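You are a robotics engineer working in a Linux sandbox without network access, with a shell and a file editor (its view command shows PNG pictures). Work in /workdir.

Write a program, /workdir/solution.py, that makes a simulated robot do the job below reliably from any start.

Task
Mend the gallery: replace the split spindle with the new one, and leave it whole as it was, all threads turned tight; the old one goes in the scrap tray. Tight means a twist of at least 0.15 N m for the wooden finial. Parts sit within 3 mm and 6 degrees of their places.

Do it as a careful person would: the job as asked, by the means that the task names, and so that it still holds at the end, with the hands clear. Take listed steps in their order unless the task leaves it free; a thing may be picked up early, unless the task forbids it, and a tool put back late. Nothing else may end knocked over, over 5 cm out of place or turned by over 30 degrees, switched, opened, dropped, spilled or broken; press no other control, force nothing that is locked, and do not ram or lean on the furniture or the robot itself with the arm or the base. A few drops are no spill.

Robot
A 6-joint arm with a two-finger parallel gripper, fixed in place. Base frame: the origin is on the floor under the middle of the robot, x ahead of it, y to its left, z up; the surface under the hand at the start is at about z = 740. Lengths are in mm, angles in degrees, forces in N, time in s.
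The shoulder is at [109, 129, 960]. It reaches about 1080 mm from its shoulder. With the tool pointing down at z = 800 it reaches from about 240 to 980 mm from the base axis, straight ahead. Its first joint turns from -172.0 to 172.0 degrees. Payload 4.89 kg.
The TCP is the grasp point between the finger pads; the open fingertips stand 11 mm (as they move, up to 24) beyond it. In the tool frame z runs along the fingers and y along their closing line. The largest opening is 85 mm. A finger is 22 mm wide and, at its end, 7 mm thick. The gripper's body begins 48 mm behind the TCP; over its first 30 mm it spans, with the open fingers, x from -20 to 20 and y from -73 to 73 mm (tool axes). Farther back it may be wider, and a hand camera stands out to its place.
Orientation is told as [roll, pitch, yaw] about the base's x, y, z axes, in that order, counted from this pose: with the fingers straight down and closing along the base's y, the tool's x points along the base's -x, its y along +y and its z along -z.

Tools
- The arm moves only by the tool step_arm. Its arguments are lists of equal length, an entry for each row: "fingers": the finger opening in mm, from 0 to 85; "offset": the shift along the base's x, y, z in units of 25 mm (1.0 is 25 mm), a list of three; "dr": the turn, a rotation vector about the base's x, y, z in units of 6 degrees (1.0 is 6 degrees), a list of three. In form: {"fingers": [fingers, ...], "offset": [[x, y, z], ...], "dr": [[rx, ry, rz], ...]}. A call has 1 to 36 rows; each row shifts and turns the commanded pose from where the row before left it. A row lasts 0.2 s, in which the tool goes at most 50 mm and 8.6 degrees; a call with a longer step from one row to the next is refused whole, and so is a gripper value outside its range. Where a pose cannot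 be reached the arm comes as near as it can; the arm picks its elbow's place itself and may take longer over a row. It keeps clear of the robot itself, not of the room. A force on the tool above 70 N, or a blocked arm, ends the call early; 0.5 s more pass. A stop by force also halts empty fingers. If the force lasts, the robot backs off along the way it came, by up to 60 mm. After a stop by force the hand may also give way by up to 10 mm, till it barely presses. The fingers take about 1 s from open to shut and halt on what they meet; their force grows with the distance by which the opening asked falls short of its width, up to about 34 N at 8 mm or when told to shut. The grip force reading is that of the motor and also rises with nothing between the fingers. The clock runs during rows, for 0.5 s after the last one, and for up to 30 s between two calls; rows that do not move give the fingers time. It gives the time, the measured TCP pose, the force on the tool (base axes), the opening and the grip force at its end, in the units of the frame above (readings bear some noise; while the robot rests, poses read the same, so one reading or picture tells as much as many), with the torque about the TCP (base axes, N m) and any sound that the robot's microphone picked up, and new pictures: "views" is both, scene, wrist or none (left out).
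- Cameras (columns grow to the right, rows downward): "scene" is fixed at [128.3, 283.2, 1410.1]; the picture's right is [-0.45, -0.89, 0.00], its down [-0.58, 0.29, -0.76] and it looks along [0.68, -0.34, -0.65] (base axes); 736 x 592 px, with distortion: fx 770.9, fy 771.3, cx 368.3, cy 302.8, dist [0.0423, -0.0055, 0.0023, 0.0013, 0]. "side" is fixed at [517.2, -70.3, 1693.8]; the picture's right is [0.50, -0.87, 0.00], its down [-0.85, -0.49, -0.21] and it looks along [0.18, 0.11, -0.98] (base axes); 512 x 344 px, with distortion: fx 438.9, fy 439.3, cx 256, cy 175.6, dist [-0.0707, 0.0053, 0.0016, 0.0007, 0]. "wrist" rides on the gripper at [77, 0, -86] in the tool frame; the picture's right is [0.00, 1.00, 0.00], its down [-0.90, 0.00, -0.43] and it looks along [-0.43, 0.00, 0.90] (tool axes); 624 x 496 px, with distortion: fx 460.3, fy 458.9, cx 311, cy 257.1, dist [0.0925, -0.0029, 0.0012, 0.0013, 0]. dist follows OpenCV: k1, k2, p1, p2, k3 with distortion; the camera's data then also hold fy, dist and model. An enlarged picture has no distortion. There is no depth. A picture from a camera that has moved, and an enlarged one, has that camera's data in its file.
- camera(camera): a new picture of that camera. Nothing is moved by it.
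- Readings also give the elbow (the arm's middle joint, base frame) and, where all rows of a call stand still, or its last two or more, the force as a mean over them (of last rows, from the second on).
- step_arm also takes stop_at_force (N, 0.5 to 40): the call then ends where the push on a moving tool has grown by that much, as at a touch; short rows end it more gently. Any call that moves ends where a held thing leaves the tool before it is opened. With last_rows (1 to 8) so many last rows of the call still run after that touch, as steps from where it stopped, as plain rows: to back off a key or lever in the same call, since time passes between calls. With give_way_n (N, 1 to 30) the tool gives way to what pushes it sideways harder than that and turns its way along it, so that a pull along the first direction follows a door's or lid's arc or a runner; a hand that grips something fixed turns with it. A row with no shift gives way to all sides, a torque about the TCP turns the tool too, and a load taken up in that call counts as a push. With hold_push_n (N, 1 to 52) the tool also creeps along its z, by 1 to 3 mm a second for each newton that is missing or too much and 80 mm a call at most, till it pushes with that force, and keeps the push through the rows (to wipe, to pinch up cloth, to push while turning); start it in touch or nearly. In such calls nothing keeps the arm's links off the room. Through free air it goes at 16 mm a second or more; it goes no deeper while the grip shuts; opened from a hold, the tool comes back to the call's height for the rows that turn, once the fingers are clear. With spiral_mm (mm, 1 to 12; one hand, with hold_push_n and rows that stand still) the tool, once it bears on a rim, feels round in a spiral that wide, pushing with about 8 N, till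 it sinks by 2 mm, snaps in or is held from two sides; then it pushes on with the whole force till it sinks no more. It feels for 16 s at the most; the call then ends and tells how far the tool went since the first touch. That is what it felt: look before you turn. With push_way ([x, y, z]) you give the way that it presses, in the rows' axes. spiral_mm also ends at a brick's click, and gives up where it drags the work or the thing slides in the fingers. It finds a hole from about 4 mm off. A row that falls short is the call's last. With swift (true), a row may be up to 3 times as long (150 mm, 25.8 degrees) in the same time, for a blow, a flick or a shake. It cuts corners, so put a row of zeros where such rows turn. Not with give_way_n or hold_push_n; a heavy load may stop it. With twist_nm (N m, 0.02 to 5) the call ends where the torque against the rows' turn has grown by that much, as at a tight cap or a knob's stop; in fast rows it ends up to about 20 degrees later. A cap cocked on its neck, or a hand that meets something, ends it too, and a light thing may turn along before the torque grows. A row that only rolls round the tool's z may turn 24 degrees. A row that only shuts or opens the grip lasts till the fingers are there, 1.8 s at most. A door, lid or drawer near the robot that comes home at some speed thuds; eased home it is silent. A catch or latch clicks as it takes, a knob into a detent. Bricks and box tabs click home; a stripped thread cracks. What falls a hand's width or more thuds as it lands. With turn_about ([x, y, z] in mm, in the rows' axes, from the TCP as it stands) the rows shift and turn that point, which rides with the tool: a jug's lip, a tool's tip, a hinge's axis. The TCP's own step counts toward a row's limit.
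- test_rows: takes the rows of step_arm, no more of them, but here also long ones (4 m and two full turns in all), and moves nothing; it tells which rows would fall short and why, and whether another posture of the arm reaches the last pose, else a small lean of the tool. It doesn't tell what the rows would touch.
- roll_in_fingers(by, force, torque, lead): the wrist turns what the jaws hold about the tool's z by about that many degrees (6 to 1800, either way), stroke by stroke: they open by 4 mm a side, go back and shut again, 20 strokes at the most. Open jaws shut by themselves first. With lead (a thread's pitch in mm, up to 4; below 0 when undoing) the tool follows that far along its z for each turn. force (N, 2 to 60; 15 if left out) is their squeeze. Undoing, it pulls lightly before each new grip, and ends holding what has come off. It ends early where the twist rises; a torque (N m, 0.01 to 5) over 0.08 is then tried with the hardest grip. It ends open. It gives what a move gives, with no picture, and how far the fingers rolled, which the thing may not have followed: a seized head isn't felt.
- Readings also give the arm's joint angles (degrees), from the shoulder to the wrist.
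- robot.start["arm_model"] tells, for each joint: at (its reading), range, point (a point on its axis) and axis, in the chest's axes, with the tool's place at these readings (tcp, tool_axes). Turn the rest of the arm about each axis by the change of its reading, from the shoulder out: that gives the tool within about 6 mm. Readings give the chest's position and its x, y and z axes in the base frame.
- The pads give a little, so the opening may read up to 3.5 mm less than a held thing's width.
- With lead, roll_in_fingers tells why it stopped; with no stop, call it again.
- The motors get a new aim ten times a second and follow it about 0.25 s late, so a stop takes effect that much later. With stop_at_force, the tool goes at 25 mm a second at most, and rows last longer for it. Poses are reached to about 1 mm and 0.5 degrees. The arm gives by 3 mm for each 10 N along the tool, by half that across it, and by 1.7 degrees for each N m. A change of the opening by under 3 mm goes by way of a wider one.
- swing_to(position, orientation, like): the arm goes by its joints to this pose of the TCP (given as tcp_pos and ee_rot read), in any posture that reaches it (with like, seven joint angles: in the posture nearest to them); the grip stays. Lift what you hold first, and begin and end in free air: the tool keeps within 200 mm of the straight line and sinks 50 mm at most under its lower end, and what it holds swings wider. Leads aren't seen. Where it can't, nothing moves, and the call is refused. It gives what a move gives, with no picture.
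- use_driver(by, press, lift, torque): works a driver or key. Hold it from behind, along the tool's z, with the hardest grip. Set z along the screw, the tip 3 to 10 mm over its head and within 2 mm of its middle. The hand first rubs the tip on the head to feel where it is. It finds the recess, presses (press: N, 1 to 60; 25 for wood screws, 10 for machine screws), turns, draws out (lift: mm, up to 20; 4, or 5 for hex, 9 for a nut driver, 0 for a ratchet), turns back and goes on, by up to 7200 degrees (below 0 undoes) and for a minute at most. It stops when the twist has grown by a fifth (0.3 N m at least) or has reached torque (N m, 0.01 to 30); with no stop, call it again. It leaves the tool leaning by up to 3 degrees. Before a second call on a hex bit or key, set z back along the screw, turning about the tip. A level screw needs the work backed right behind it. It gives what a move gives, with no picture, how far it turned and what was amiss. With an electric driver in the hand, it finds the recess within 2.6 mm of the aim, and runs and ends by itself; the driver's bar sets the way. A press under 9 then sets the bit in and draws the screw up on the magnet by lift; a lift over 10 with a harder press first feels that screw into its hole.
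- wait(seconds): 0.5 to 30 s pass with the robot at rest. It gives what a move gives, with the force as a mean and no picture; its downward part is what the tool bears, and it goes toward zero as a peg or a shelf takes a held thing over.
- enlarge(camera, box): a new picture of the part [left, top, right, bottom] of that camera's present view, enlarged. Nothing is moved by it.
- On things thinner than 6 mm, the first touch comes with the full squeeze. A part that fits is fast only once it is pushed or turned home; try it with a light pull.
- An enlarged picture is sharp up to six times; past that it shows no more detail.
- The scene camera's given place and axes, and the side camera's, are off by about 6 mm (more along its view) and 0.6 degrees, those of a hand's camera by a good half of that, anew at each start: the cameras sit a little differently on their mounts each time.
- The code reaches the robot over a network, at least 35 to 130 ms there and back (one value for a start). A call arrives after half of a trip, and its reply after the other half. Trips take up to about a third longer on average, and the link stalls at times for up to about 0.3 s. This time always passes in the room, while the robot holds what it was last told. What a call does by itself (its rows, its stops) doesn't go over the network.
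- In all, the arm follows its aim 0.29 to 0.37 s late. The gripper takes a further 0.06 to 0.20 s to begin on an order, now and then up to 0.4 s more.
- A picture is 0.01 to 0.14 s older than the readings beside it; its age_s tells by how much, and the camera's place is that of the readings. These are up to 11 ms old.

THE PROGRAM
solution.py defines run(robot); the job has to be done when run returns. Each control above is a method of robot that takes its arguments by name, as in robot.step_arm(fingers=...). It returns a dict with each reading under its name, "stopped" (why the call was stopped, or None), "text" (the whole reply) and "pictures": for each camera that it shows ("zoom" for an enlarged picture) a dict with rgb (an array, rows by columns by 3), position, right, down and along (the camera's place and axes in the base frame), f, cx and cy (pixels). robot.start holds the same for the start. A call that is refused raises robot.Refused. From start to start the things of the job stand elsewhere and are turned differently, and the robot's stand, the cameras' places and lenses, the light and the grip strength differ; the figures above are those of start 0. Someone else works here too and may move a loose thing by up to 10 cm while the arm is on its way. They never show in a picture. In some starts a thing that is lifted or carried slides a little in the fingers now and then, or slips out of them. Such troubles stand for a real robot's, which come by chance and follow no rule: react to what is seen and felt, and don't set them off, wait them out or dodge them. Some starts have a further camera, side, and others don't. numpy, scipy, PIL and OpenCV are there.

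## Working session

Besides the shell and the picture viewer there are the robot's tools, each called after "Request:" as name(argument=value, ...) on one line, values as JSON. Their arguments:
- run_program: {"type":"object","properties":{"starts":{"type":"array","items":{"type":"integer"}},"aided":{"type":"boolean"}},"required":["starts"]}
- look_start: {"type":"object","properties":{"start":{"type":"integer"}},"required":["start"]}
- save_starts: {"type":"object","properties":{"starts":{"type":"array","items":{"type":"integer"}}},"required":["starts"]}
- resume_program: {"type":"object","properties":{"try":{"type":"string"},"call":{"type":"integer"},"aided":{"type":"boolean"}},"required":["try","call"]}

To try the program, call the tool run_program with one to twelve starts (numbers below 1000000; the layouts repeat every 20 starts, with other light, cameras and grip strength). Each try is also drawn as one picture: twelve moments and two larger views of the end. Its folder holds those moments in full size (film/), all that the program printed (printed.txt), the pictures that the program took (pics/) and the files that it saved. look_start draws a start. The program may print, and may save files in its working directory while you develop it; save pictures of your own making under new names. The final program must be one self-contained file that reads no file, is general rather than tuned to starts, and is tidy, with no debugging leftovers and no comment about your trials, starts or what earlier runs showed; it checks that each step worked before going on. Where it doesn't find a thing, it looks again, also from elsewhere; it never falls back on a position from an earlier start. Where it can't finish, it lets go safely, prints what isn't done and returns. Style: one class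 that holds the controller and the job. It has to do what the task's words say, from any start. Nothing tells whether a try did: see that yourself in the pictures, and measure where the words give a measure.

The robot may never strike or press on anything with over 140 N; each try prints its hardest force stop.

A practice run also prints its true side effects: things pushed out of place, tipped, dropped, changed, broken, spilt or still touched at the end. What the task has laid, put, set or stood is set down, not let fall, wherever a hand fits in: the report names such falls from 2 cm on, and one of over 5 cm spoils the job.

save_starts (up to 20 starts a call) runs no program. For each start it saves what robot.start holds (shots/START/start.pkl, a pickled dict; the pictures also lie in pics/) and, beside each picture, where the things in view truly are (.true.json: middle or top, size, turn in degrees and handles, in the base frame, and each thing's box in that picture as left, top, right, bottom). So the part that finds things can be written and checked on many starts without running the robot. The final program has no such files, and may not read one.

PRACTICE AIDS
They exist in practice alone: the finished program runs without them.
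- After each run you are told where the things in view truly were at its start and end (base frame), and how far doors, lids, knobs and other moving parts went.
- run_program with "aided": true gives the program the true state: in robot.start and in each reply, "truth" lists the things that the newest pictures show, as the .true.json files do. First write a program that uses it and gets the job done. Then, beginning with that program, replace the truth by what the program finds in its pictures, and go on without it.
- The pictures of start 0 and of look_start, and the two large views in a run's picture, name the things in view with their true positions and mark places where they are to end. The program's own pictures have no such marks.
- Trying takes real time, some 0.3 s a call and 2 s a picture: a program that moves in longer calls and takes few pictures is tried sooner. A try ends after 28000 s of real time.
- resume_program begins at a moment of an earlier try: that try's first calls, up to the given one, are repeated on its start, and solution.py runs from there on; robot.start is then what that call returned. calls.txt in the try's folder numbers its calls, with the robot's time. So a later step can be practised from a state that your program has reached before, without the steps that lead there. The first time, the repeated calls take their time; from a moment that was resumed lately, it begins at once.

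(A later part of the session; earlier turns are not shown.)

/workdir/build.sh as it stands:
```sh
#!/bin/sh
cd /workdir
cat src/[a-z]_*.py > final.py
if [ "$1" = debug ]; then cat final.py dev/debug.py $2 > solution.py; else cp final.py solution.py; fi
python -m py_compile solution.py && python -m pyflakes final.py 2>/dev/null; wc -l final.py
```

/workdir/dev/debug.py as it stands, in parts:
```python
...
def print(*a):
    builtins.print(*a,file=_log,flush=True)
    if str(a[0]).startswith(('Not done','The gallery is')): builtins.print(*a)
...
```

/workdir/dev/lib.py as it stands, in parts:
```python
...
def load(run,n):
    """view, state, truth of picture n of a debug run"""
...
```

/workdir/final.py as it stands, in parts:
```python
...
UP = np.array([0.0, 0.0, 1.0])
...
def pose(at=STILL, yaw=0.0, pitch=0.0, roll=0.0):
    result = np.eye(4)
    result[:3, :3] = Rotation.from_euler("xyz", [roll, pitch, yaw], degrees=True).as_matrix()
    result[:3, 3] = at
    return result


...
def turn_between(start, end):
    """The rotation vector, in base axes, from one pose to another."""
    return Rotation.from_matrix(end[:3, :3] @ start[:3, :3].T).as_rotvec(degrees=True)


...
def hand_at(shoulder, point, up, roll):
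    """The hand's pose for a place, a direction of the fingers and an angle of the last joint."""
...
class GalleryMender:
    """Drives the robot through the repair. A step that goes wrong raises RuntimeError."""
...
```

Request:
resume_program(try="051_start1015", call=427)

```text
start 1015: the program ran to its end; ended at 822 s after 6 calls; force stops 1, the hardest at 71 N; side effects: none; picture: runs/054_start1015/film.png
truly, at the start (base frame, mm): spindle middle [359.0, -639.0, 803.0], turned -135.0 degrees; spindle middle [336.0, -491.0, 794.0], turned -135.0 degrees; spindle middle [308.0, -689.0, 803.0], turned -135.0 degrees; spindle middle [282.0, -715.0, 803.0], turned -135.0 degrees; spindle middle [257.0, -740.0, 803.0], turned -135.0 degrees; gallery hand rail middle [308.0, -689.0, 848.0], turned -135.0 degrees; wooden finial middle [385.0, -612.0, 875.0], turned -135.0 degrees; wooden finial middle [230.0, -767.0, 875.0], turned -135.0 degrees; split spindle middle [333.0, -664.0, 803.0], turned -135.0 degrees; scrap tray top [88.0, -810.0, 744.0], turned -135.0 degrees; gallery leaflet middle [430.0, -865.0, 873.0], turned -123.0 degrees
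truly, at the end (base frame, mm): spindle middle [358.0, -638.0, 803.0], turned -135.0 degrees; spindle middle [333.0, -664.0, 803.0], turned -133.0 degrees; spindle middle [308.0, -689.0, 803.0], turned -135.0 degrees; spindle middle [282.0, -715.0, 803.0], turned -135.0 degrees; spindle middle [257.0, -740.0, 803.0], turned -135.0 degrees; gallery hand rail middle [356.0, -739.0, 747.0], turned -131.0 degrees; wooden finial middle [267.0, -530.0, 760.0], turned -105.0 degrees; wooden finial middle [121.0, -655.0, 760.0], turned -88.0 degrees; split spindle middle [83.0, -816.0, 751.0], turned 44.0 degrees; scrap tray top [89.0, -810.0, 744.0], turned -135.0 degrees; scrap tray middle [89.0, -810.0, 753.0], turned -135.0 degrees; gallery leaflet middle [431.0, -866.0, 873.0], turned -123.0 degrees
time: 821.5
tcp_pos: [88.4, -612.0, 931.8]
ee_rot: [32.2, -3.3, -128.7]
force: [-0.5, -0.7, 1.2]
ft_torque: [0.04, -0.01, 0.02]
opening: 37.1
grasp_force: 0.1
joint angles: [-111.8, 15.7, 0.0, 115.2, 144.3, 60.3, 19.5]
elbow: [23.1, -108.2, 1370.5]
out of reach, approached as far as the arm can: row 15 (row 15: the arm would meet the robot's body; short by 1.0 mm and 8.0 degrees)
joints allow a turn about the tool's z of: [150.0, -190.0]
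chest position: [0.1, 0.1, 959.9]
chest axes: [[1.0, 0.0, 0.0], [0.0, 1.0, 0.0], [0.0, 0.0, 1.0]]
stops so far: 1, the hardest at 71 N
[0, 0, -1] would fall short: row 1 (row 1: the arm would meet the robot's body; short by 25.0 mm and 0.0 degrees; no clear posture reaches the last pose from here; it does with the tool turned by [9.0, 12.0, -1.0] degrees about the base axes)
[0, 0, 1] every row is in reach
[0, -1, 0] would fall short: row 1 (row 1: the arm would meet the robot's body; short by 25.0 mm and 0.0 degrees; no clear posture reaches the last pose from here; it does with the tool turned by [9.0, 12.0, -1.0] degrees about the base axes)
[0, 1, 0] every row is in reach
[1, 0, 0] every row is in reach
[-1, 0, 0] would fall short: row 1 (row 1: the arm would meet the robot's body; short by 25.0 mm and 0.0 degrees; no clear posture reaches the last pose from here; it does with the tool turned by [9.0, 12.0, -1.0] degrees about the base axes)
```

Request:
resume_program(try="051_start1015", call=473)

```text
start 1015: the program ran to its end; ended at 900 s after 6 calls; force stops 0; side effects: none; picture: runs/055_start1015/film.png
truly, at the start (base frame, mm): spindle middle [359.0, -639.0, 803.0], turned -135.0 degrees; spindle middle [336.0, -491.0, 794.0], turned -135.0 degrees; spindle middle [308.0, -689.0, 803.0], turned -135.0 degrees; spindle middle [282.0, -715.0, 803.0], turned -135.0 degrees; spindle middle [257.0, -740.0, 803.0], turned -135.0 degrees; gallery hand rail middle [308.0, -689.0, 848.0], turned -135.0 degrees; wooden finial middle [385.0, -612.0, 875.0], turned -135.0 degrees; wooden finial middle [230.0, -767.0, 875.0], turned -135.0 degrees; split spindle middle [333.0, -664.0, 803.0], turned -135.0 degrees; scrap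 tray top [88.0, -810.0, 744.0], turned -135.0 degrees; gallery leaflet middle [430.0, -865.0, 873.0], turned -123.0 degrees
truly, at the end (base frame, mm): spindle middle [358.0, -638.0, 803.0], turned -135.0 degrees; spindle middle [333.0, -664.0, 803.0], turned -133.0 degrees; spindle middle [308.0, -689.0, 803.0], turned -135.0 degrees; spindle middle [282.0, -715.0, 803.0], turned -135.0 degrees; spindle middle [257.0, -740.0, 803.0], turned -135.0 degrees; gallery hand rail middle [356.0, -739.0, 747.0], turned -131.0 degrees; wooden finial middle [267.0, -530.0, 760.0], turned -105.0 degrees; wooden finial middle [121.0, -655.0, 760.0], turned -88.0 degrees; split spindle middle [83.0, -816.0, 751.0], turned 44.0 degrees; scrap tray top [89.0, -810.0, 744.0], turned -135.0 degrees; scrap tray middle [89.0, -810.0, 753.0], turned -135.0 degrees; gallery leaflet middle [431.0, -866.0, 873.0], turned -123.0 degrees
time: 899.1
tcp_pos: [87.9, -813.3, 960.4]
ee_rot: [-0.4, 1.4, -17.1]
force: [-0.5, -0.7, 1.2]
mean force: [0.3, -0.08, 0.13]
ft_torque: [0.04, 0.01, -0.01]
opening: 84.9
grasp_force: 0.0
joint angles: [-97.1, 47.5, 0.0, 49.0, 96.7, 91.4, -80.0]
elbow: [29.5, -312.0, 1246.0]
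joints allow a turn about the tool's z of: [250.0, -90.0]
chest position: [0.1, 0.1, 959.9]
chest axes: [[1.0, 0.0, 0.0], [0.0, 1.0, 0.0], [0.0, 0.0, 1.0]]
stops so far: 1, the hardest at 71 N
[0, 0, -1] every row is in reach
[0, 0, 1] every row is in reach
[0, -1, 0] every row is in reach
[0, 1, 0] every row is in reach
[1, 0, 0] every row is in reach
[-1, 0, 0] every row is in reach
```

```bash
cd /workdir; ./build.sh; ls runs | tail -5; for d in $(ls -d runs/05[3-5]*); do echo == $d; cat $d/printed.txt; done
```

```text
1587 final.py
051_start1019
052_start1015
053_start1015
054_start1015
055_start1015
== runs/053_start1015
time: 822.5
tcp_pos: [88.4, -612.1, 931.9]
ee_rot: [32.2, -3.3, -128.7]
force: [-0.5, -0.7, 1.2]
ft_torque: [0.04, -0.01, 0.02]
opening: 37.1
grasp_force: 0.1
joint angles: [-111.8, 15.7, 0.0, 115.1, 144.2, 60.3, 19.5]
elbow: [23.1, -108.2, 1370.5]
out of reach, approached as far as the arm can: row 1 (row 1: the arm would meet the robot's body; short by 17.0 mm and 8.0 degrees)
joints allow a turn about the tool's z of: [150.0, -190.0]
chest position: [0.1, 0.1, 959.9]
chest axes: [[1.0, 0.0, 0.0], [0.0, 1.0, 0.0], [0.0, 0.0, 1.0]]
stops so far: 1, the hardest at 71 N
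[0, 0, -1] would fall short: row 1 (row 1: the arm would meet the robot's body; short by 24.0 mm and 0.0 degrees; no clear posture reaches the last pose from here; it does with the tool turned by [9.0, 12.0, -1.0] degrees about the base axes)
[0, 0, 1] every row is in reach
[0, -1, 0] would fall short: row 1 (row 1: the arm would meet the robot's body; short by 25.0 mm and 0.0 degrees; no clear posture reaches the last pose from here; it does with the tool turned by [9.0, 12.0, -1.0] degrees about the base axes)
[0, 1, 0] every row is in reach
[1, 0, 0] every row is in reach
[-1, 0, 0] would fall short: row 1 (row 1: the arm would meet the robot's body; short by 25.0 mm and 0.0 degrees; no clear posture reaches the last pose from here; it does with the tool turned by [9.0, 12.0, -1.0] degrees about the base axes)
== runs/054_start1015
time: 821.5
tcp_pos: [88.4, -612.0, 931.8]
ee_rot: [32.2, -3.3, -128.7]
force: [-0.5, -0.7, 1.2]
ft_torque: [0.04, -0.01, 0.02]
opening: 37.1
grasp_force: 0.1
joint angles: [-111.8, 15.7, 0.0, 115.2, 144.3, 60.3, 19.5]
elbow: [23.1, -108.2, 1370.5]
out of reach, approached as far as the arm can: row 15 (row 15: the arm would meet the robot's body; short by 1.0 mm and 8.0 degrees)
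joints allow a turn about the tool's z of: [150.0, -190.0]
chest position: [0.1, 0.1, 959.9]
chest axes: [[1.0, 0.0, 0.0], [0.0, 1.0, 0.0], [0.0, 0.0, 1.0]]
stops so far: 1, the hardest at 71 N
[0, 0, -1] would fall short: row 1 (row 1: the arm would meet the robot's body; short by 25.0 mm and 0.0 degrees; no clear posture reaches the last pose from here; it does with the tool turned by [9.0, 12.0, -1.0] degrees about the base axes)
[0, 0, 1] every row is in reach
[0, -1, 0] would fall short: row 1 (row 1: the arm would meet the robot's body; short by 25.0 mm and 0.0 degrees; no clear posture reaches the last pose from here; it does with the tool turned by [9.0, 12.0, -1.0] degrees about the base axes)
[0, 1, 0] every row is in reach
[1, 0, 0] every row is in reach
[-1, 0, 0] would fall short: row 1 (row 1: the arm would meet the robot's body; short by 25.0 mm and 0.0 degrees; no clear posture reaches the last pose from here; it does with the tool turned by [9.0, 12.0, -1.0] degrees about the base axes)
== runs/055_start1015
time: 899.1
tcp_pos: [87.9, -813.3, 960.4]
ee_rot: [-0.4, 1.4, -17.1]
force: [-0.5, -0.7, 1.2]
mean force: [0.3, -0.08, 0.13]
ft_torque: [0.04, 0.01, -0.01]
opening: 84.9
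grasp_force: 0.0
joint angles: [-97.1, 47.5, 0.0, 49.0, 96.7, 91.4, -80.0]
elbow: [29.5, -312.0, 1246.0]
joints allow a turn about the tool's z of: [250.0, -90.0]
chest position: [0.1, 0.1, 959.9]
chest axes: [[1.0, 0.0, 0.0], [0.0, 1.0, 0.0], [0.0, 0.0, 1.0]]
stops so far: 1, the hardest at 71 N
[0, 0, -1] every row is in reach
[0, 0, 1] every row is in reach
[0, -1, 0] every row is in reach
[0, 1, 0] every row is in reach
[1, 0, 0] every row is in reach
[-1, 0, 0] every row is in reach
```

```bash
cd /workdir; cat final.py > solution.py; cat >> solution.py <<'EOF'


def run(robot):
    import re, pickle
    m = GalleryMender(robot)
    print(robot.start['text']); print(m.shoulder)
    def test(poses):
        rows=[m.aim]+poses
        sh=np.array([b[:3,3]-a[:3,3] for a,b in zip(rows,rows[1:])]); tu=np.array([turn_between(a,b) for a,b in zip(rows,rows[1:])])
        return robot.test_rows(fingers=[36]*len(sh),offset=(sh/25).tolist(),dr=(tu/6).tolist())
    first_=True
    for side in (-1,1):
      for z in (770,900,1080):
        for r in (450,600,750,850):
            hs=np.arange(60,171,4)*side
            poses=[hand_at(m.shoulder,m.shoulder*(1,1,0)+pose(yaw=h)[:3,0]*r+z*UP,UP,0) for h in [20*side,40*side,*hs]]
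            rep=test(poses)
            if first_: print({k:v for k,v in rep.items() if k!='pictures'}); first_=False
            print(side,z,r,rep['text'][:200])
EOF
```

```text
(no output)
```

Request:
run_program(starts=[15])

```text
start 15: the program ran to its end; ended at 1 s after 24 calls; force stops 0; side effects: none; picture: runs/056_start15/film.png
truly, at the start (base frame, mm): spindle middle [358.0, -639.0, 803.0], turned -135.0 degrees; spindle middle [336.0, -492.0, 794.0], turned -135.0 degrees; spindle middle [307.0, -689.0, 803.0], turned -135.0 degrees; spindle middle [282.0, -715.0, 803.0], turned -135.0 degrees; spindle middle [257.0, -740.0, 803.0], turned -135.0 degrees; gallery hand rail middle [307.0, -689.0, 848.0], turned -135.0 degrees; wooden finial middle [385.0, -612.0, 875.0], turned -135.0 degrees; wooden finial middle [230.0, -767.0, 875.0], turned -135.0 degrees; split spindle middle [333.0, -664.0, 803.0], turned -135.0 degrees; scrap tray top [88.0, -810.0, 744.0], turned -135.0 degrees
truly, at the end (base frame, mm): spindle middle [358.0, -639.0, 803.0], turned -135.0 degrees; spindle middle [336.0, -492.0, 794.0], turned -135.0 degrees; spindle middle [307.0, -689.0, 803.0], turned -135.0 degrees; spindle middle [282.0, -715.0, 803.0], turned -135.0 degrees; spindle middle [257.0, -740.0, 803.0], turned -135.0 degrees; gallery hand rail middle [307.0, -689.0, 848.0], turned -135.0 degrees; wooden finial middle [385.0, -612.0, 875.0], turned -135.0 degrees; wooden finial middle [230.0, -767.0, 875.0], turned -135.0 degrees; split spindle middle [333.0, -664.0, 803.0], turned -135.0 degrees; scrap tray top [88.0, -810.0, 744.0], turned -135.0 degrees
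ld fall short: row 12, 13, 14, 15, 16, 17, 18, 19, 20, 21, 22, 23, 24, 25, 26, 27, 28, 29, 30 (row 12: the arm would meet the robot's body; short by 4.0 mm and 0.0 degrees; no clear posture reaches
-1 900 750 would fall short: row 15, 16, 17, 18, 19, 20, 21, 22, 23, 24, 25, 26, 27, 28, 29, 30 (row 15: the arm would meet the robot's body; short by 34.0 mm and 3.0 degrees; no clear posture reaches the last p
-1 900 850 would fall short: row 29, 30 (row 29: joint 1 at its end (1 is at the shoulder); short by 51.0 mm and 3.0 degrees; no clear posture reaches the last pose from here)
-1 1080 450 would fall short: row 12, 13, 14, 15, 16, 17, 18, 19, 20, 21, 22, 23, 24, 25, 26, 27, 28, 29, 30 (row 12: the arm would meet the robot's body; short by 17.0 mm and 2.0 degrees; another posture of the 
-1 1080 600 would fall short: row 14, 15, 16, 17, 18, 19, 20, 21, 22, 23, 24, 25, 26, 27, 28, 29, 30 (row 14: the arm would meet the robot's body; short by 45.0 mm and 4.0 degrees; another posture of the arm reac
-1 1080 750 would fall short: row 14, 15, 16, 17, 18, 19, 20, 21, 22, 23, 24, 25, 26, 27, 28, 29, 30 (row 14: the arm would meet the robot's body; short by 13.0 mm and 1.0 degrees; another posture of the arm reac
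-1 1080 850 would fall short: row 1, 2, 3, 4, 5, 6, 7, 8, 9, 10, 11, 12, 13, 14, 15, 16, 17, 18, 19, 20, 21, 22, 23, 24, 25, 26, 27, 28, 29, 30 (row 1: joint 3 at its end (1 is at the shoulder); short by 6.0 mm a
1 770 450 every row is in reach
1 770 600 every row is in reach
1 770 750 every row is in reach
1 770 850 every row is in reach
1 900 450 would fall short: row 24, 25, 26, 27, 28, 29, 30 (row 24: the arm would meet the robot's body; short by 15.0 mm and 2.0 degrees; no clear posture reaches the last pose from here; it does with the tool
1 900 600 every row is in reach
1 900 750 every row is in reach
1 900 850 every row is in reach
1 1080 450 would fall short: row 18, 19, 20, 21, 22, 23, 24, 25, 26, 27, 28, 29, 30 (row 18: the arm would meet the robot's body; short by 33.0 mm and 4.0 degrees; another posture of the arm reaches the last pos
1 1080 600 would fall short: row 29, 30 (row 29: the arm would meet the robot's body; short by 41.0 mm and 4.0 degrees; another posture of the arm reaches the last pose)
1 1080 750 every row is in reach
1 1080 850 would fall short: row 1, 2, 3, 4, 5, 6, 7, 8, 9, 10, 11, 12, 13, 14, 15, 16, 17, 18, 19, 20, 21, 22, 23, 24, 25, 26, 27, 28, 29, 30 (row 1: joint 3 at its end (1 is at the shoulder); short by 7.0 mm a
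```

```bash
cd /workdir; ./build.sh; cat runs/056*/printed.txt
```

```text
1587 final.py
time: 0.0
tcp_pos: [354.1, -257.4, 1073.0]
ee_rot: [0.0, 0.0, 0.0]
force: [-0.8, -0.2, -0.3]
ft_torque: [-0.03, 0.0, 0.03]
opening: 84.9
grasp_force: 0.1
joint angles: [-61.2, -16.6, 0.0, 114.3, 97.7, 90.0, -61.2]
elbow: [5.3, 110.1, 1365.4]
chest position: [-0.1, 0.2, 960.0]
chest axes: [[1.0, -0.0002, 0.0], [0.0002, 1.0, 0.0], [0.0, 0.0, 1.0]]
[5.99e+01 1.88e-01 9.60e+02]
{'stopped': None, 'text': "would fall short: row 12, 13, 14, 15, 16, 17, 18, 19, 20, 21, 22, 23, 24, 25, 26, 27, 28, 29, 30 (row 12: the arm would meet the robot's body; short by 28.0 mm and 3.0 degrees; no clear posture reaches the last pose from here; it does with the tool turned by [-12.0, -10.0, 0.0] degrees about the base axes)", 'would fall short': "row 12, 13, 14, 15, 16, 17, 18, 19, 20, 21, 22, 23, 24, 25, 26, 27, 28, 29, 30 (row 12: the arm would meet the robot's body; short by 28.0 mm and 3.0 degrees; no clear posture reaches the last pose from here; it does with the tool turned by [-12.0, -10.0, 0.0] degrees about the base axes)"}
-1 770 450 would fall short: row 12, 13, 14, 15, 16, 17, 18, 19, 20, 21, 22, 23, 24, 25, 26, 27, 28, 29, 30 (row 12: the arm would meet the robot's body; short by 28.0 mm and 3.0 degrees; no clear posture reache
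-1 770 600 would fall short: row 14, 15, 16, 17, 18, 19, 20, 21, 22, 23, 24, 25, 26, 27, 28, 29, 30 (row 14: the arm would meet the robot's body; short by 44.0 mm and 4.0 degrees; no clear posture reaches the la
-1 770 750 would fall short: row 18, 19, 20, 21, 22, 23, 24, 25, 26, 27, 28, 29, 30 (row 18: the arm would meet the robot's body; short by 41.0 mm and 3.0 degrees; no clear posture reaches the last pose from her
-1 770 850 would fall short: row 29, 30 (row 29: joint 1 at its end (1 is at the shoulder); short by 51.0 mm and 3.0 degrees; no clear posture reaches the last pose from here)
-1 900 450 would fall short: row 13, 14, 15, 16, 17, 18, 19, 20, 21, 22, 23, 24, 25, 26, 27, 28, 29, 30 (row 13: the arm would meet the robot's body; short by 29.0 mm and 4.0 degrees; no clear posture reaches th
-1 900 600 would fall short: row 12, 13, 14, 15, 16, 17, 18, 19, 20, 21, 22, 23, 24, 25, 26, 27, 28, 29, 30 (row 12: the arm would meet the robot's body; short by 4.0 mm and 0.0 degrees; no clear posture reaches
-1 900 750 would fall short: row 15, 16, 17, 18, 19, 20, 21, 22, 23, 24, 25, 26, 27, 28, 29, 30 (row 15: the arm would meet the robot's body; short by 34.0 mm and 3.0 degrees; no clear posture reaches the last p
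-1 900 850 would fall short: row 29, 30 (row 29: joint 1 at its end (1 is at the shoulder); short by 51.0 mm and 3.0 degrees; no clear posture reaches the last pose from here)
-1 1080 450 would fall short: row 12, 13, 14, 15, 16, 17, 18, 19, 20, 21, 22, 23, 24, 25, 26, 27, 28, 29, 30 (row 12: the arm would meet the robot's body; short by 17.0 mm and 2.0 degrees; another posture of the 
-1 1080 600 would fall short: row 14, 15, 16, 17, 18, 19, 20, 21, 22, 23, 24, 25, 26, 27, 28, 29, 30 (row 14: the arm would meet the robot's body; short by 45.0 mm and 4.0 degrees; another posture of the arm reac
-1 1080 750 would fall short: row 14, 15, 16, 17, 18, 19, 20, 21, 22, 23, 24, 25, 26, 27, 28, 29, 30 (row 14: the arm would meet the robot's body; short by 13.0 mm and 1.0 degrees; another posture of the arm reac
-1 1080 850 would fall short: row 1, 2, 3, 4, 5, 6, 7, 8, 9, 10, 11, 12, 13, 14, 15, 16, 17, 18, 19, 20, 21, 22, 23, 24, 25, 26, 27, 28, 29, 30 (row 1: joint 3 at its end (1 is at the shoulder); short by 6.0 mm a
1 770 450 every row is in reach
1 770 600 every row is in reach
1 770 750 every row is in reach
1 770 850 every row is in reach
1 900 450 would fall short: row 24, 25, 26, 27, 28, 29, 30 (row 24: the arm would meet the robot's body; short by 15.0 mm and 2.0 degrees; no clear posture reaches the last pose from here; it does with the tool
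1 900 600 every row is in reach
1 900 750 every row is in reach
1 900 850 every row is in reach
1 1080 450 would fall short: row 18, 19, 20, 21, 22, 23, 24, 25, 26, 27, 28, 29, 30 (row 18: the arm would meet the robot's body; short by 33.0 mm and 4.0 degrees; another posture of the arm reaches the last pos
1 1080 600 would fall short: row 29, 30 (row 29: the arm would meet the robot's body; short by 41.0 mm and 4.0 degrees; another posture of the arm reaches the last pose)
1 1080 750 every row is in reach
1 1080 850 would fall short: row 1, 2, 3, 4, 5, 6, 7, 8, 9, 10, 11, 12, 13, 14, 15, 16, 17, 18, 19, 20, 21, 22, 23, 24, 25, 26, 27, 28, 29, 30 (row 1: joint 3 at its end (1 is at the shoulder); short by 7.0 mm a
```

```bash
cd /workdir; python - <<'EOF'
import pickle,glob,json
import numpy as np
for s in range(20):
    d=pickle.load(open(f'/workdir/shots/{s}/start.pkl','rb'))
    T=[t for f in glob.glob(f'/workdir/shots/{s}/**/*.true.json',recursive=True) for t in (lambda j:j if isinstance(j,list) else j.get('things',[]))(json.load(open(f)))]
    r=[t for t in T if 'hand rail' in t['name']]
    c=r[0].get('centre') if r else None
    print(s,np.round(d['pictures']['scene']['position']),d['chest position'],c,None if c is None else round(np.degrees(np.arctan2(c[1],c[0]-60))), r and r[0].get('yaw'))
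EOF
```

```text
0 [ 128.  283. 1410.] [0.1, -0.0, 960.0] [689.0, 95.0, 848.0] 9 -45.0
1 [-136.  433. 1567.] [-0.1, -0.1, 959.8] [270.0, 655.0, 848.0] 72 0.0
2 [-392.   22. 1673.] [-0.1, -0.1, 959.9] [370.0, 605.0, 848.0] 63 0.0
3 [ 696. -712. 1502.] [0.0, 0.0, 960.1] [689.0, 25.0, 848.0] 2 -45.0
4 [ 952.  309. 1606.] [-0.0, -0.1, 959.7] [420.0, 505.0, 848.0] 55 0.0
5 [ 786.  327. 1552.] [-0.1, -0.1, 959.8] [370.0, 705.0, 848.0] 66 0.0
6 [1156.  310. 1405.] [0.1, -0.2, 960.2] [470.0, 705.0, 848.0] 60 0.0
7 [ 247.   35. 1560.] [-0.1, -0.0, 959.9] [655.0, -320.0, 848.0] -28 -90.0
8 [1005. -387. 1561.] [-0.1, -0.0, 959.9] [760.0, 166.0, 848.0] 13 -45.0
9 [1066.  -18. 1807.] [0.1, 0.1, 959.9] [420.0, 605.0, 848.0] 59 0.0
10 [ 120. -609. 1555.] [-0.1, -0.1, 960.1] [655.0, -320.0, 848.0] -28 -90.0
11 [-164.  234. 1478.] [0.0, 0.2, 959.9] [320.0, 555.0, 848.0] 65 0.0
12 [   6. -751. 1599.] [-0.1, 0.1, 960.2] [505.0, -420.0, 848.0] -43 -90.0
13 [1003.  189. 1340.] [0.2, -0.0, 960.1] [370.0, 655.0, 848.0] 65 0.0
14 [ 844. -413. 1596.] [-0.1, -0.0, 959.9] [760.0, 166.0, 848.0] 13 -45.0
15 [-428. -871. 1343.] [-0.1, 0.2, 960.0] [307.0, -689.0, 848.0] -70 -135.0
16 [ 184. -825. 1456.] [-0.2, 0.1, 960.1] [605.0, -270.0, 848.0] -26 -90.0
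17 [ 832.    3. 1379.] [0.1, 0.1, 959.9] [320.0, 605.0, 848.0] 67 0.0
18 [-352.  341. 1799.] [0.0, -0.0, 960.0] [370.0, 655.0, 848.0] 65 0.0
19 [1116.  164. 1327.] [0.1, 0.1, 960.0] [470.0, 605.0, 848.0] 56 0.0
```

View /workdir/runs/056_start15/film.png

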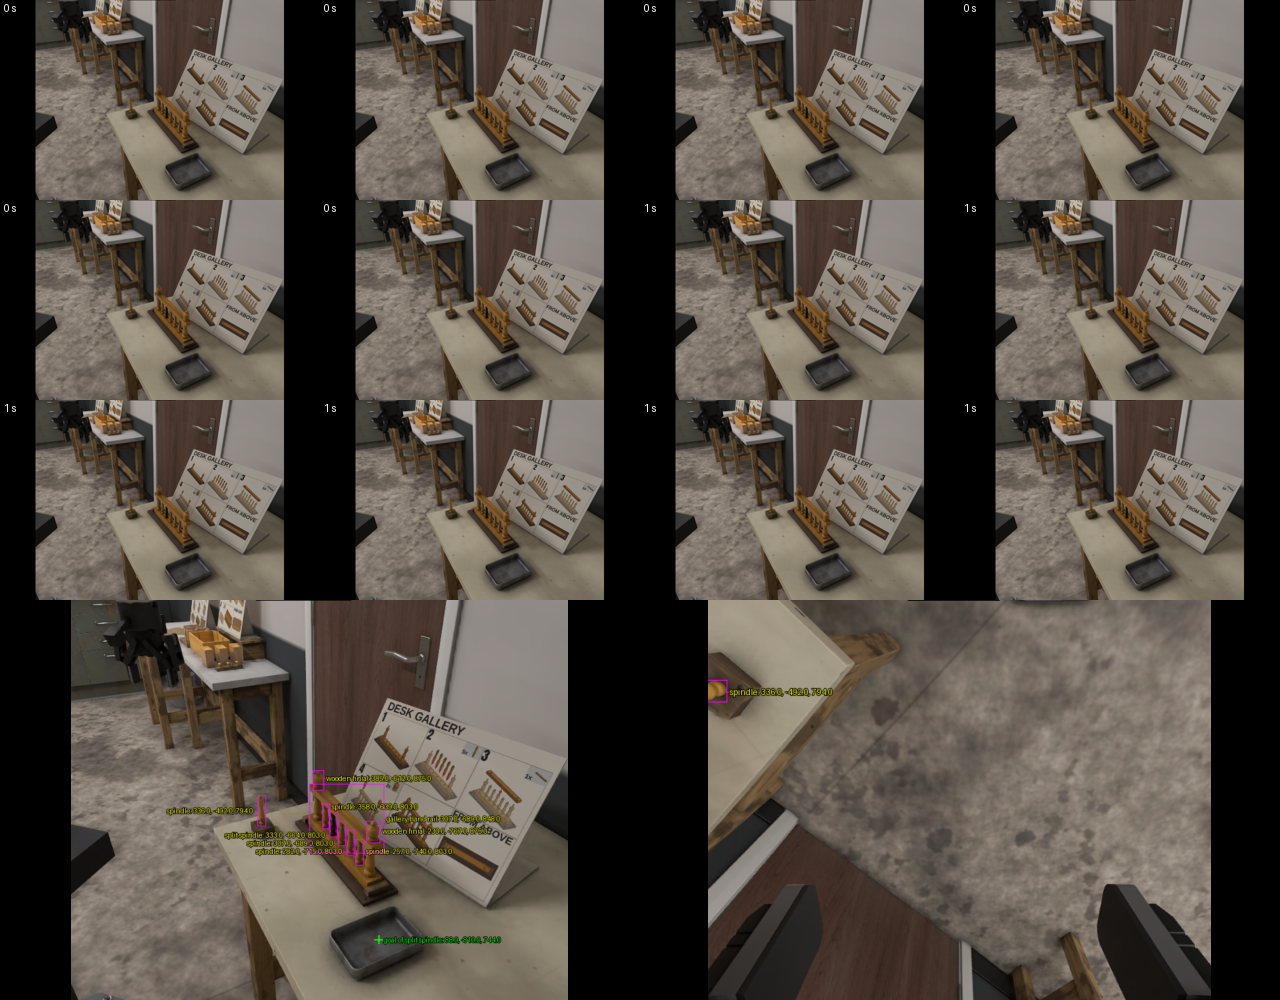

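```bash
cd /workdir; cat dev/inject.py; cat dev/inject2.py; cat dev/sub.py; cat dev/ev.sh; cat dev/lib.py | head -40
```

```text
# ---- slip injection (practice only)
import random
_rng=random.Random(int(time.time()*1000)%100000)
INJ=dict(plan={},rows=0)
_send=GalleryMender.send
def send(m,poses,**o):
    key=(getattr(m,'_step',None))
    if m.held is None or 'hold_push_n' in o or key not in INJ['plan']: return _send(m,poses,**o)
    # distance-or-time budget
    prev=m.aim
    for k,p in enumerate(poses):
        d=norm(p[:3,3]-prev[:3,3]); prev=p
        INJ['plan'][key]-=(min(d,8)+d/4) if d>0.3 and apply(p@m.in_hand,m.held.middle)[2]>TABLE_Z+MINH else 0
        if INJ['plan'][key]<=0:
            del INJ['plan'][key]
            rows=[m.aim]+poses[:k+2]
            sh=np.array([b[:3,3]-a[:3,3] for a,b in zip(rows,rows[1:])]); tu=np.array([turn_between(a,b) for a,b in zip(rows,rows[1:])])
            f=[0.0 if i<k-1 else m.span+10 for i in range(len(sh))]
            if len(f)<3: f+=[m.span+10]*2; sh=np.vstack([sh,np.zeros((2,3))]); tu=np.vstack([tu,np.zeros((2,3))])
            f,sh,tu=f[-36:],sh[-36:],tu[-36:]
            oo={a:b for a,b in o.items() if a=='stop_at_force'}
            print(f"INJECT {key} at part {_loc(m,p@m.in_hand)}")
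            r=m.robot.step_arm(fingers=f,offset=(sh/25).round(5).tolist(),dr=(tu/6).round(5).tolist(),**oo)
            r=m.robot.wait(seconds=1.5)
            m.aim=rows[-1].copy(); r=dict(r,stopped='the held thing left the tool'); m.fingers=m.span+10
            m.note(r,0.5,np.ones(6,bool))
    return _send(m,poses,**o)
GalleryMender.send=send
_attempt=GalleryMender.attempt
BUDGET={'take off the left finial':300,'take off the right finial':300,'take off the hand rail':230,'lay the split spindle in the tray':330,
 'set the new spindle in':260,'put the hand rail back':260,'screw on the left finial':260,'screw on the right finial':260}
def attempt(m,name,step,*a):
    m._step=name
    if name in BUDGET and getattr(m,'_seen',None)==name: return _attempt(m,name,step,*a)
    m._seen=name
    if name in BUDGET and name in WHICH: INJ['plan'][name]=_rng.uniform(5,BUDGET[name]*SCALE)
    ok=_attempt(m,name,step,*a)
    print(f"STEP {name} {'ok' if ok else 'FAILED'}")
    if not ok and name in BUDGET and GO_ON:
        try:
            if m.held is not None: m.park(m.held)
        except RuntimeError: return False
        return True if GO_ON else ok
    return ok and name!=LAST
GalleryMender.attempt=attempt
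WHICH=set(BUDGET); GO_ON=False; LAST=None; MINH=90; SCALE=0.4
_locate=GalleryMender.locate
def locate(m,part,seen=()):
    lost=part.state=='lost' and not seen
    n0=getattr(m,'_n',0)
    try: _locate(m,part,seen)
    finally:
        if lost:
            import glob
            T={}
            for f in sorted(glob.glob('v*.pkl')):
                if int(f[1:-4])>n0:
                    for t in pickle.load(open(f,'rb'))[3] or []:
                        if 'centre' in t and (('finial' in t['name'])==('finial' in part.name)) and (('rail' in t['name'])==('rail' in part.name)) and (('split' in t['name'])==('split' in part.name)):
                            c=apply(inv(m.gallery),t['centre'])
                            if t['name']=='spindle' and abs(c[1])<2 and t['tilt']<4 and abs(c[0]+36)>5: continue
                            T[tuple(np.round(c/15))]=f"{c.round(0)} tilt{t['tilt']} yaw{wrap(t.get('yaw',0)-bearing(m.gallery[:,0])):.0f}"
            print(f"LANDED {part.name} calls {n0}-{m._n} truth {list(T.values())} found {part.state} mid {apply(inv(m.gallery)@part.pose,middle(part.shape)).round(0)} t{tilt_of(part.pose):.0f}")
GalleryMender.locate=locate

_pick=GalleryMender.pick; _cg=GalleryMender.check_grip; _done=set(); _skip=[0]
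def pick(m,part,frame,grip,play):
    if part.shape is FINIAL and part.name not in _done and tilt_of(frame)<5:
        _done.add(part.name); print('INJECT high grip',part.name)
        _pick(m,part,frame,SimpleNamespace(width=grip.width,hand=grip.hand@pose((0,0,9))),play)
        m.in_hand=shifted(m.in_hand,9*UP); _skip[0]=1 if 'left' in part.name else 2
    else: _pick(m,part,frame,grip,play)
def check_grip(m):
    if _skip[0]: _skip[0]-=1
    else: _cg(m)
GalleryMender.pick=pick; GalleryMender.check_grip=check_grip
def sub(f,pairs):
    f='/workdir/'+f
    s=open(f).read()
    for a,b in pairs:
        if isinstance(a,tuple):
            i=s.index(a[0]); j=s.index(a[1],i) if a[1] else len(s); s=s[:i]+b+s[j:]
        else:
            assert a in s,a
            s=s.replace(a,b)
    open(f,'w').write(s)
#!/bin/sh
# events of a run
for d in /workdir/runs/$1_start*; do f=$d/log.txt; [ -f $f ] || f=$d/printed.txt; echo "== $(basename $d) $(tail -1 $d/printed.txt | cut -c1-100)"; grep -E '^ *!|SOUND|left the tool|MOVED' $f | sed 's/ F=\[[^]]*\]//; s/RuntimeError//' | cut -c1-190 | head -${2:-8}; done
import sys,glob,json,pickle,types,time,os
import numpy as np, cv2
src=''.join(open(f).read() for f in sorted(glob.glob('/workdir/src/[a-z]_*.py')))
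S=types.ModuleType('S'); exec(compile(src,'S','exec'),S.__dict__)
np.set_printoptions(suppress=True,precision=2,linewidth=170)
def truth(s):
    al=[]
    for f in glob.glob(f'/workdir/shots/{s%20}/pics/*.true.json')+glob.glob(f'/workdir/shots/{s%20+20}/pics/*.true.json'): al+=json.load(open(f))['things']
    rail=[t for t in al if t['name']=='gallery hand rail'][0]
    R=S.pose(yaw=rail['yaw']); ab=S.apply(S.inv(R),rail['centre'])
    ab=np.array([round((ab[0]-20)/50)*50+20,round((ab[1]-5)/50)*50+5,740])
    G=R@S.pose(ab)
    t=[t for t in al if t['name']=='scrap tray' and 'top' in t][0]
    return G,S.pose(t['top'][:2]+[740],t['yaw'])
def draw(view,shape,frame,scale=1,img=None,col=(0,255,0)):
    im=np.clip(view.rgb[:,:,::-1]*1.4,0,255).astype(np.uint8).copy() if img is None else img
    if img is None: im=cv2.resize(im,None,fx=scale,fy=scale,interpolation=cv2.INTER_CUBIC)
    p,n=S.outline(view,shape,frame,view.hidden)
    for q in S.project(view,S.apply(frame,p)):
        cv2.circle(im,tuple(np.round(((q+.5)*scale-.5)*8).astype(int).tolist()),4,col,-1,shift=3)
    return im
def grid(ims,nc,out='/workdir/m.png'):
    H=max(i.shape[0] for i in ims);W=max(i.shape[1] for i in ims)
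    M=np.zeros((H*((len(ims)+nc-1)//nc),W*nc,3),np.uint8)
    for k,i in enumerate(ims): M[k//nc*H:k//nc*H+i.shape[0],k%nc*W:k%nc*W+i.shape[1]]=i
    cv2.imwrite(out,M)
def load_views(d):
    out,pics=pickle.load(open(d+'/views.pkl','rb')); V=[]
    for p,h,o in out:
        M0=S.inv(out[0][1])@S.camera_of(out[0][0]); v=S.make_view(p,h@M0); v.hidden|=S.silhouette(v,S.finger_shape(o),h); v.hand=h; V.append(v)
    return V
def six(T):
    from scipy.spatial.transform import Rotation
    return np.concatenate([T[:3,3],Rotation.from_matrix(T[:3,:3]).as_rotvec(degrees=True)])
def load(run,n):
    """view, state, truth of picture n of a debug run"""
    f=f'/workdir/runs/{run}/v{n:03d}'
    p,cam,st,tr=pickle.load(open(f+'.pkl','rb')); p=dict(p,rgb=cv2.imread(f+'.png')[:,:,::-1].copy())
    r=st['reading']; a,b,c=r['ee_rot']; hand=S.pose(r['tcp_pos'],c,b,a)
    if cam=='wrist':
```

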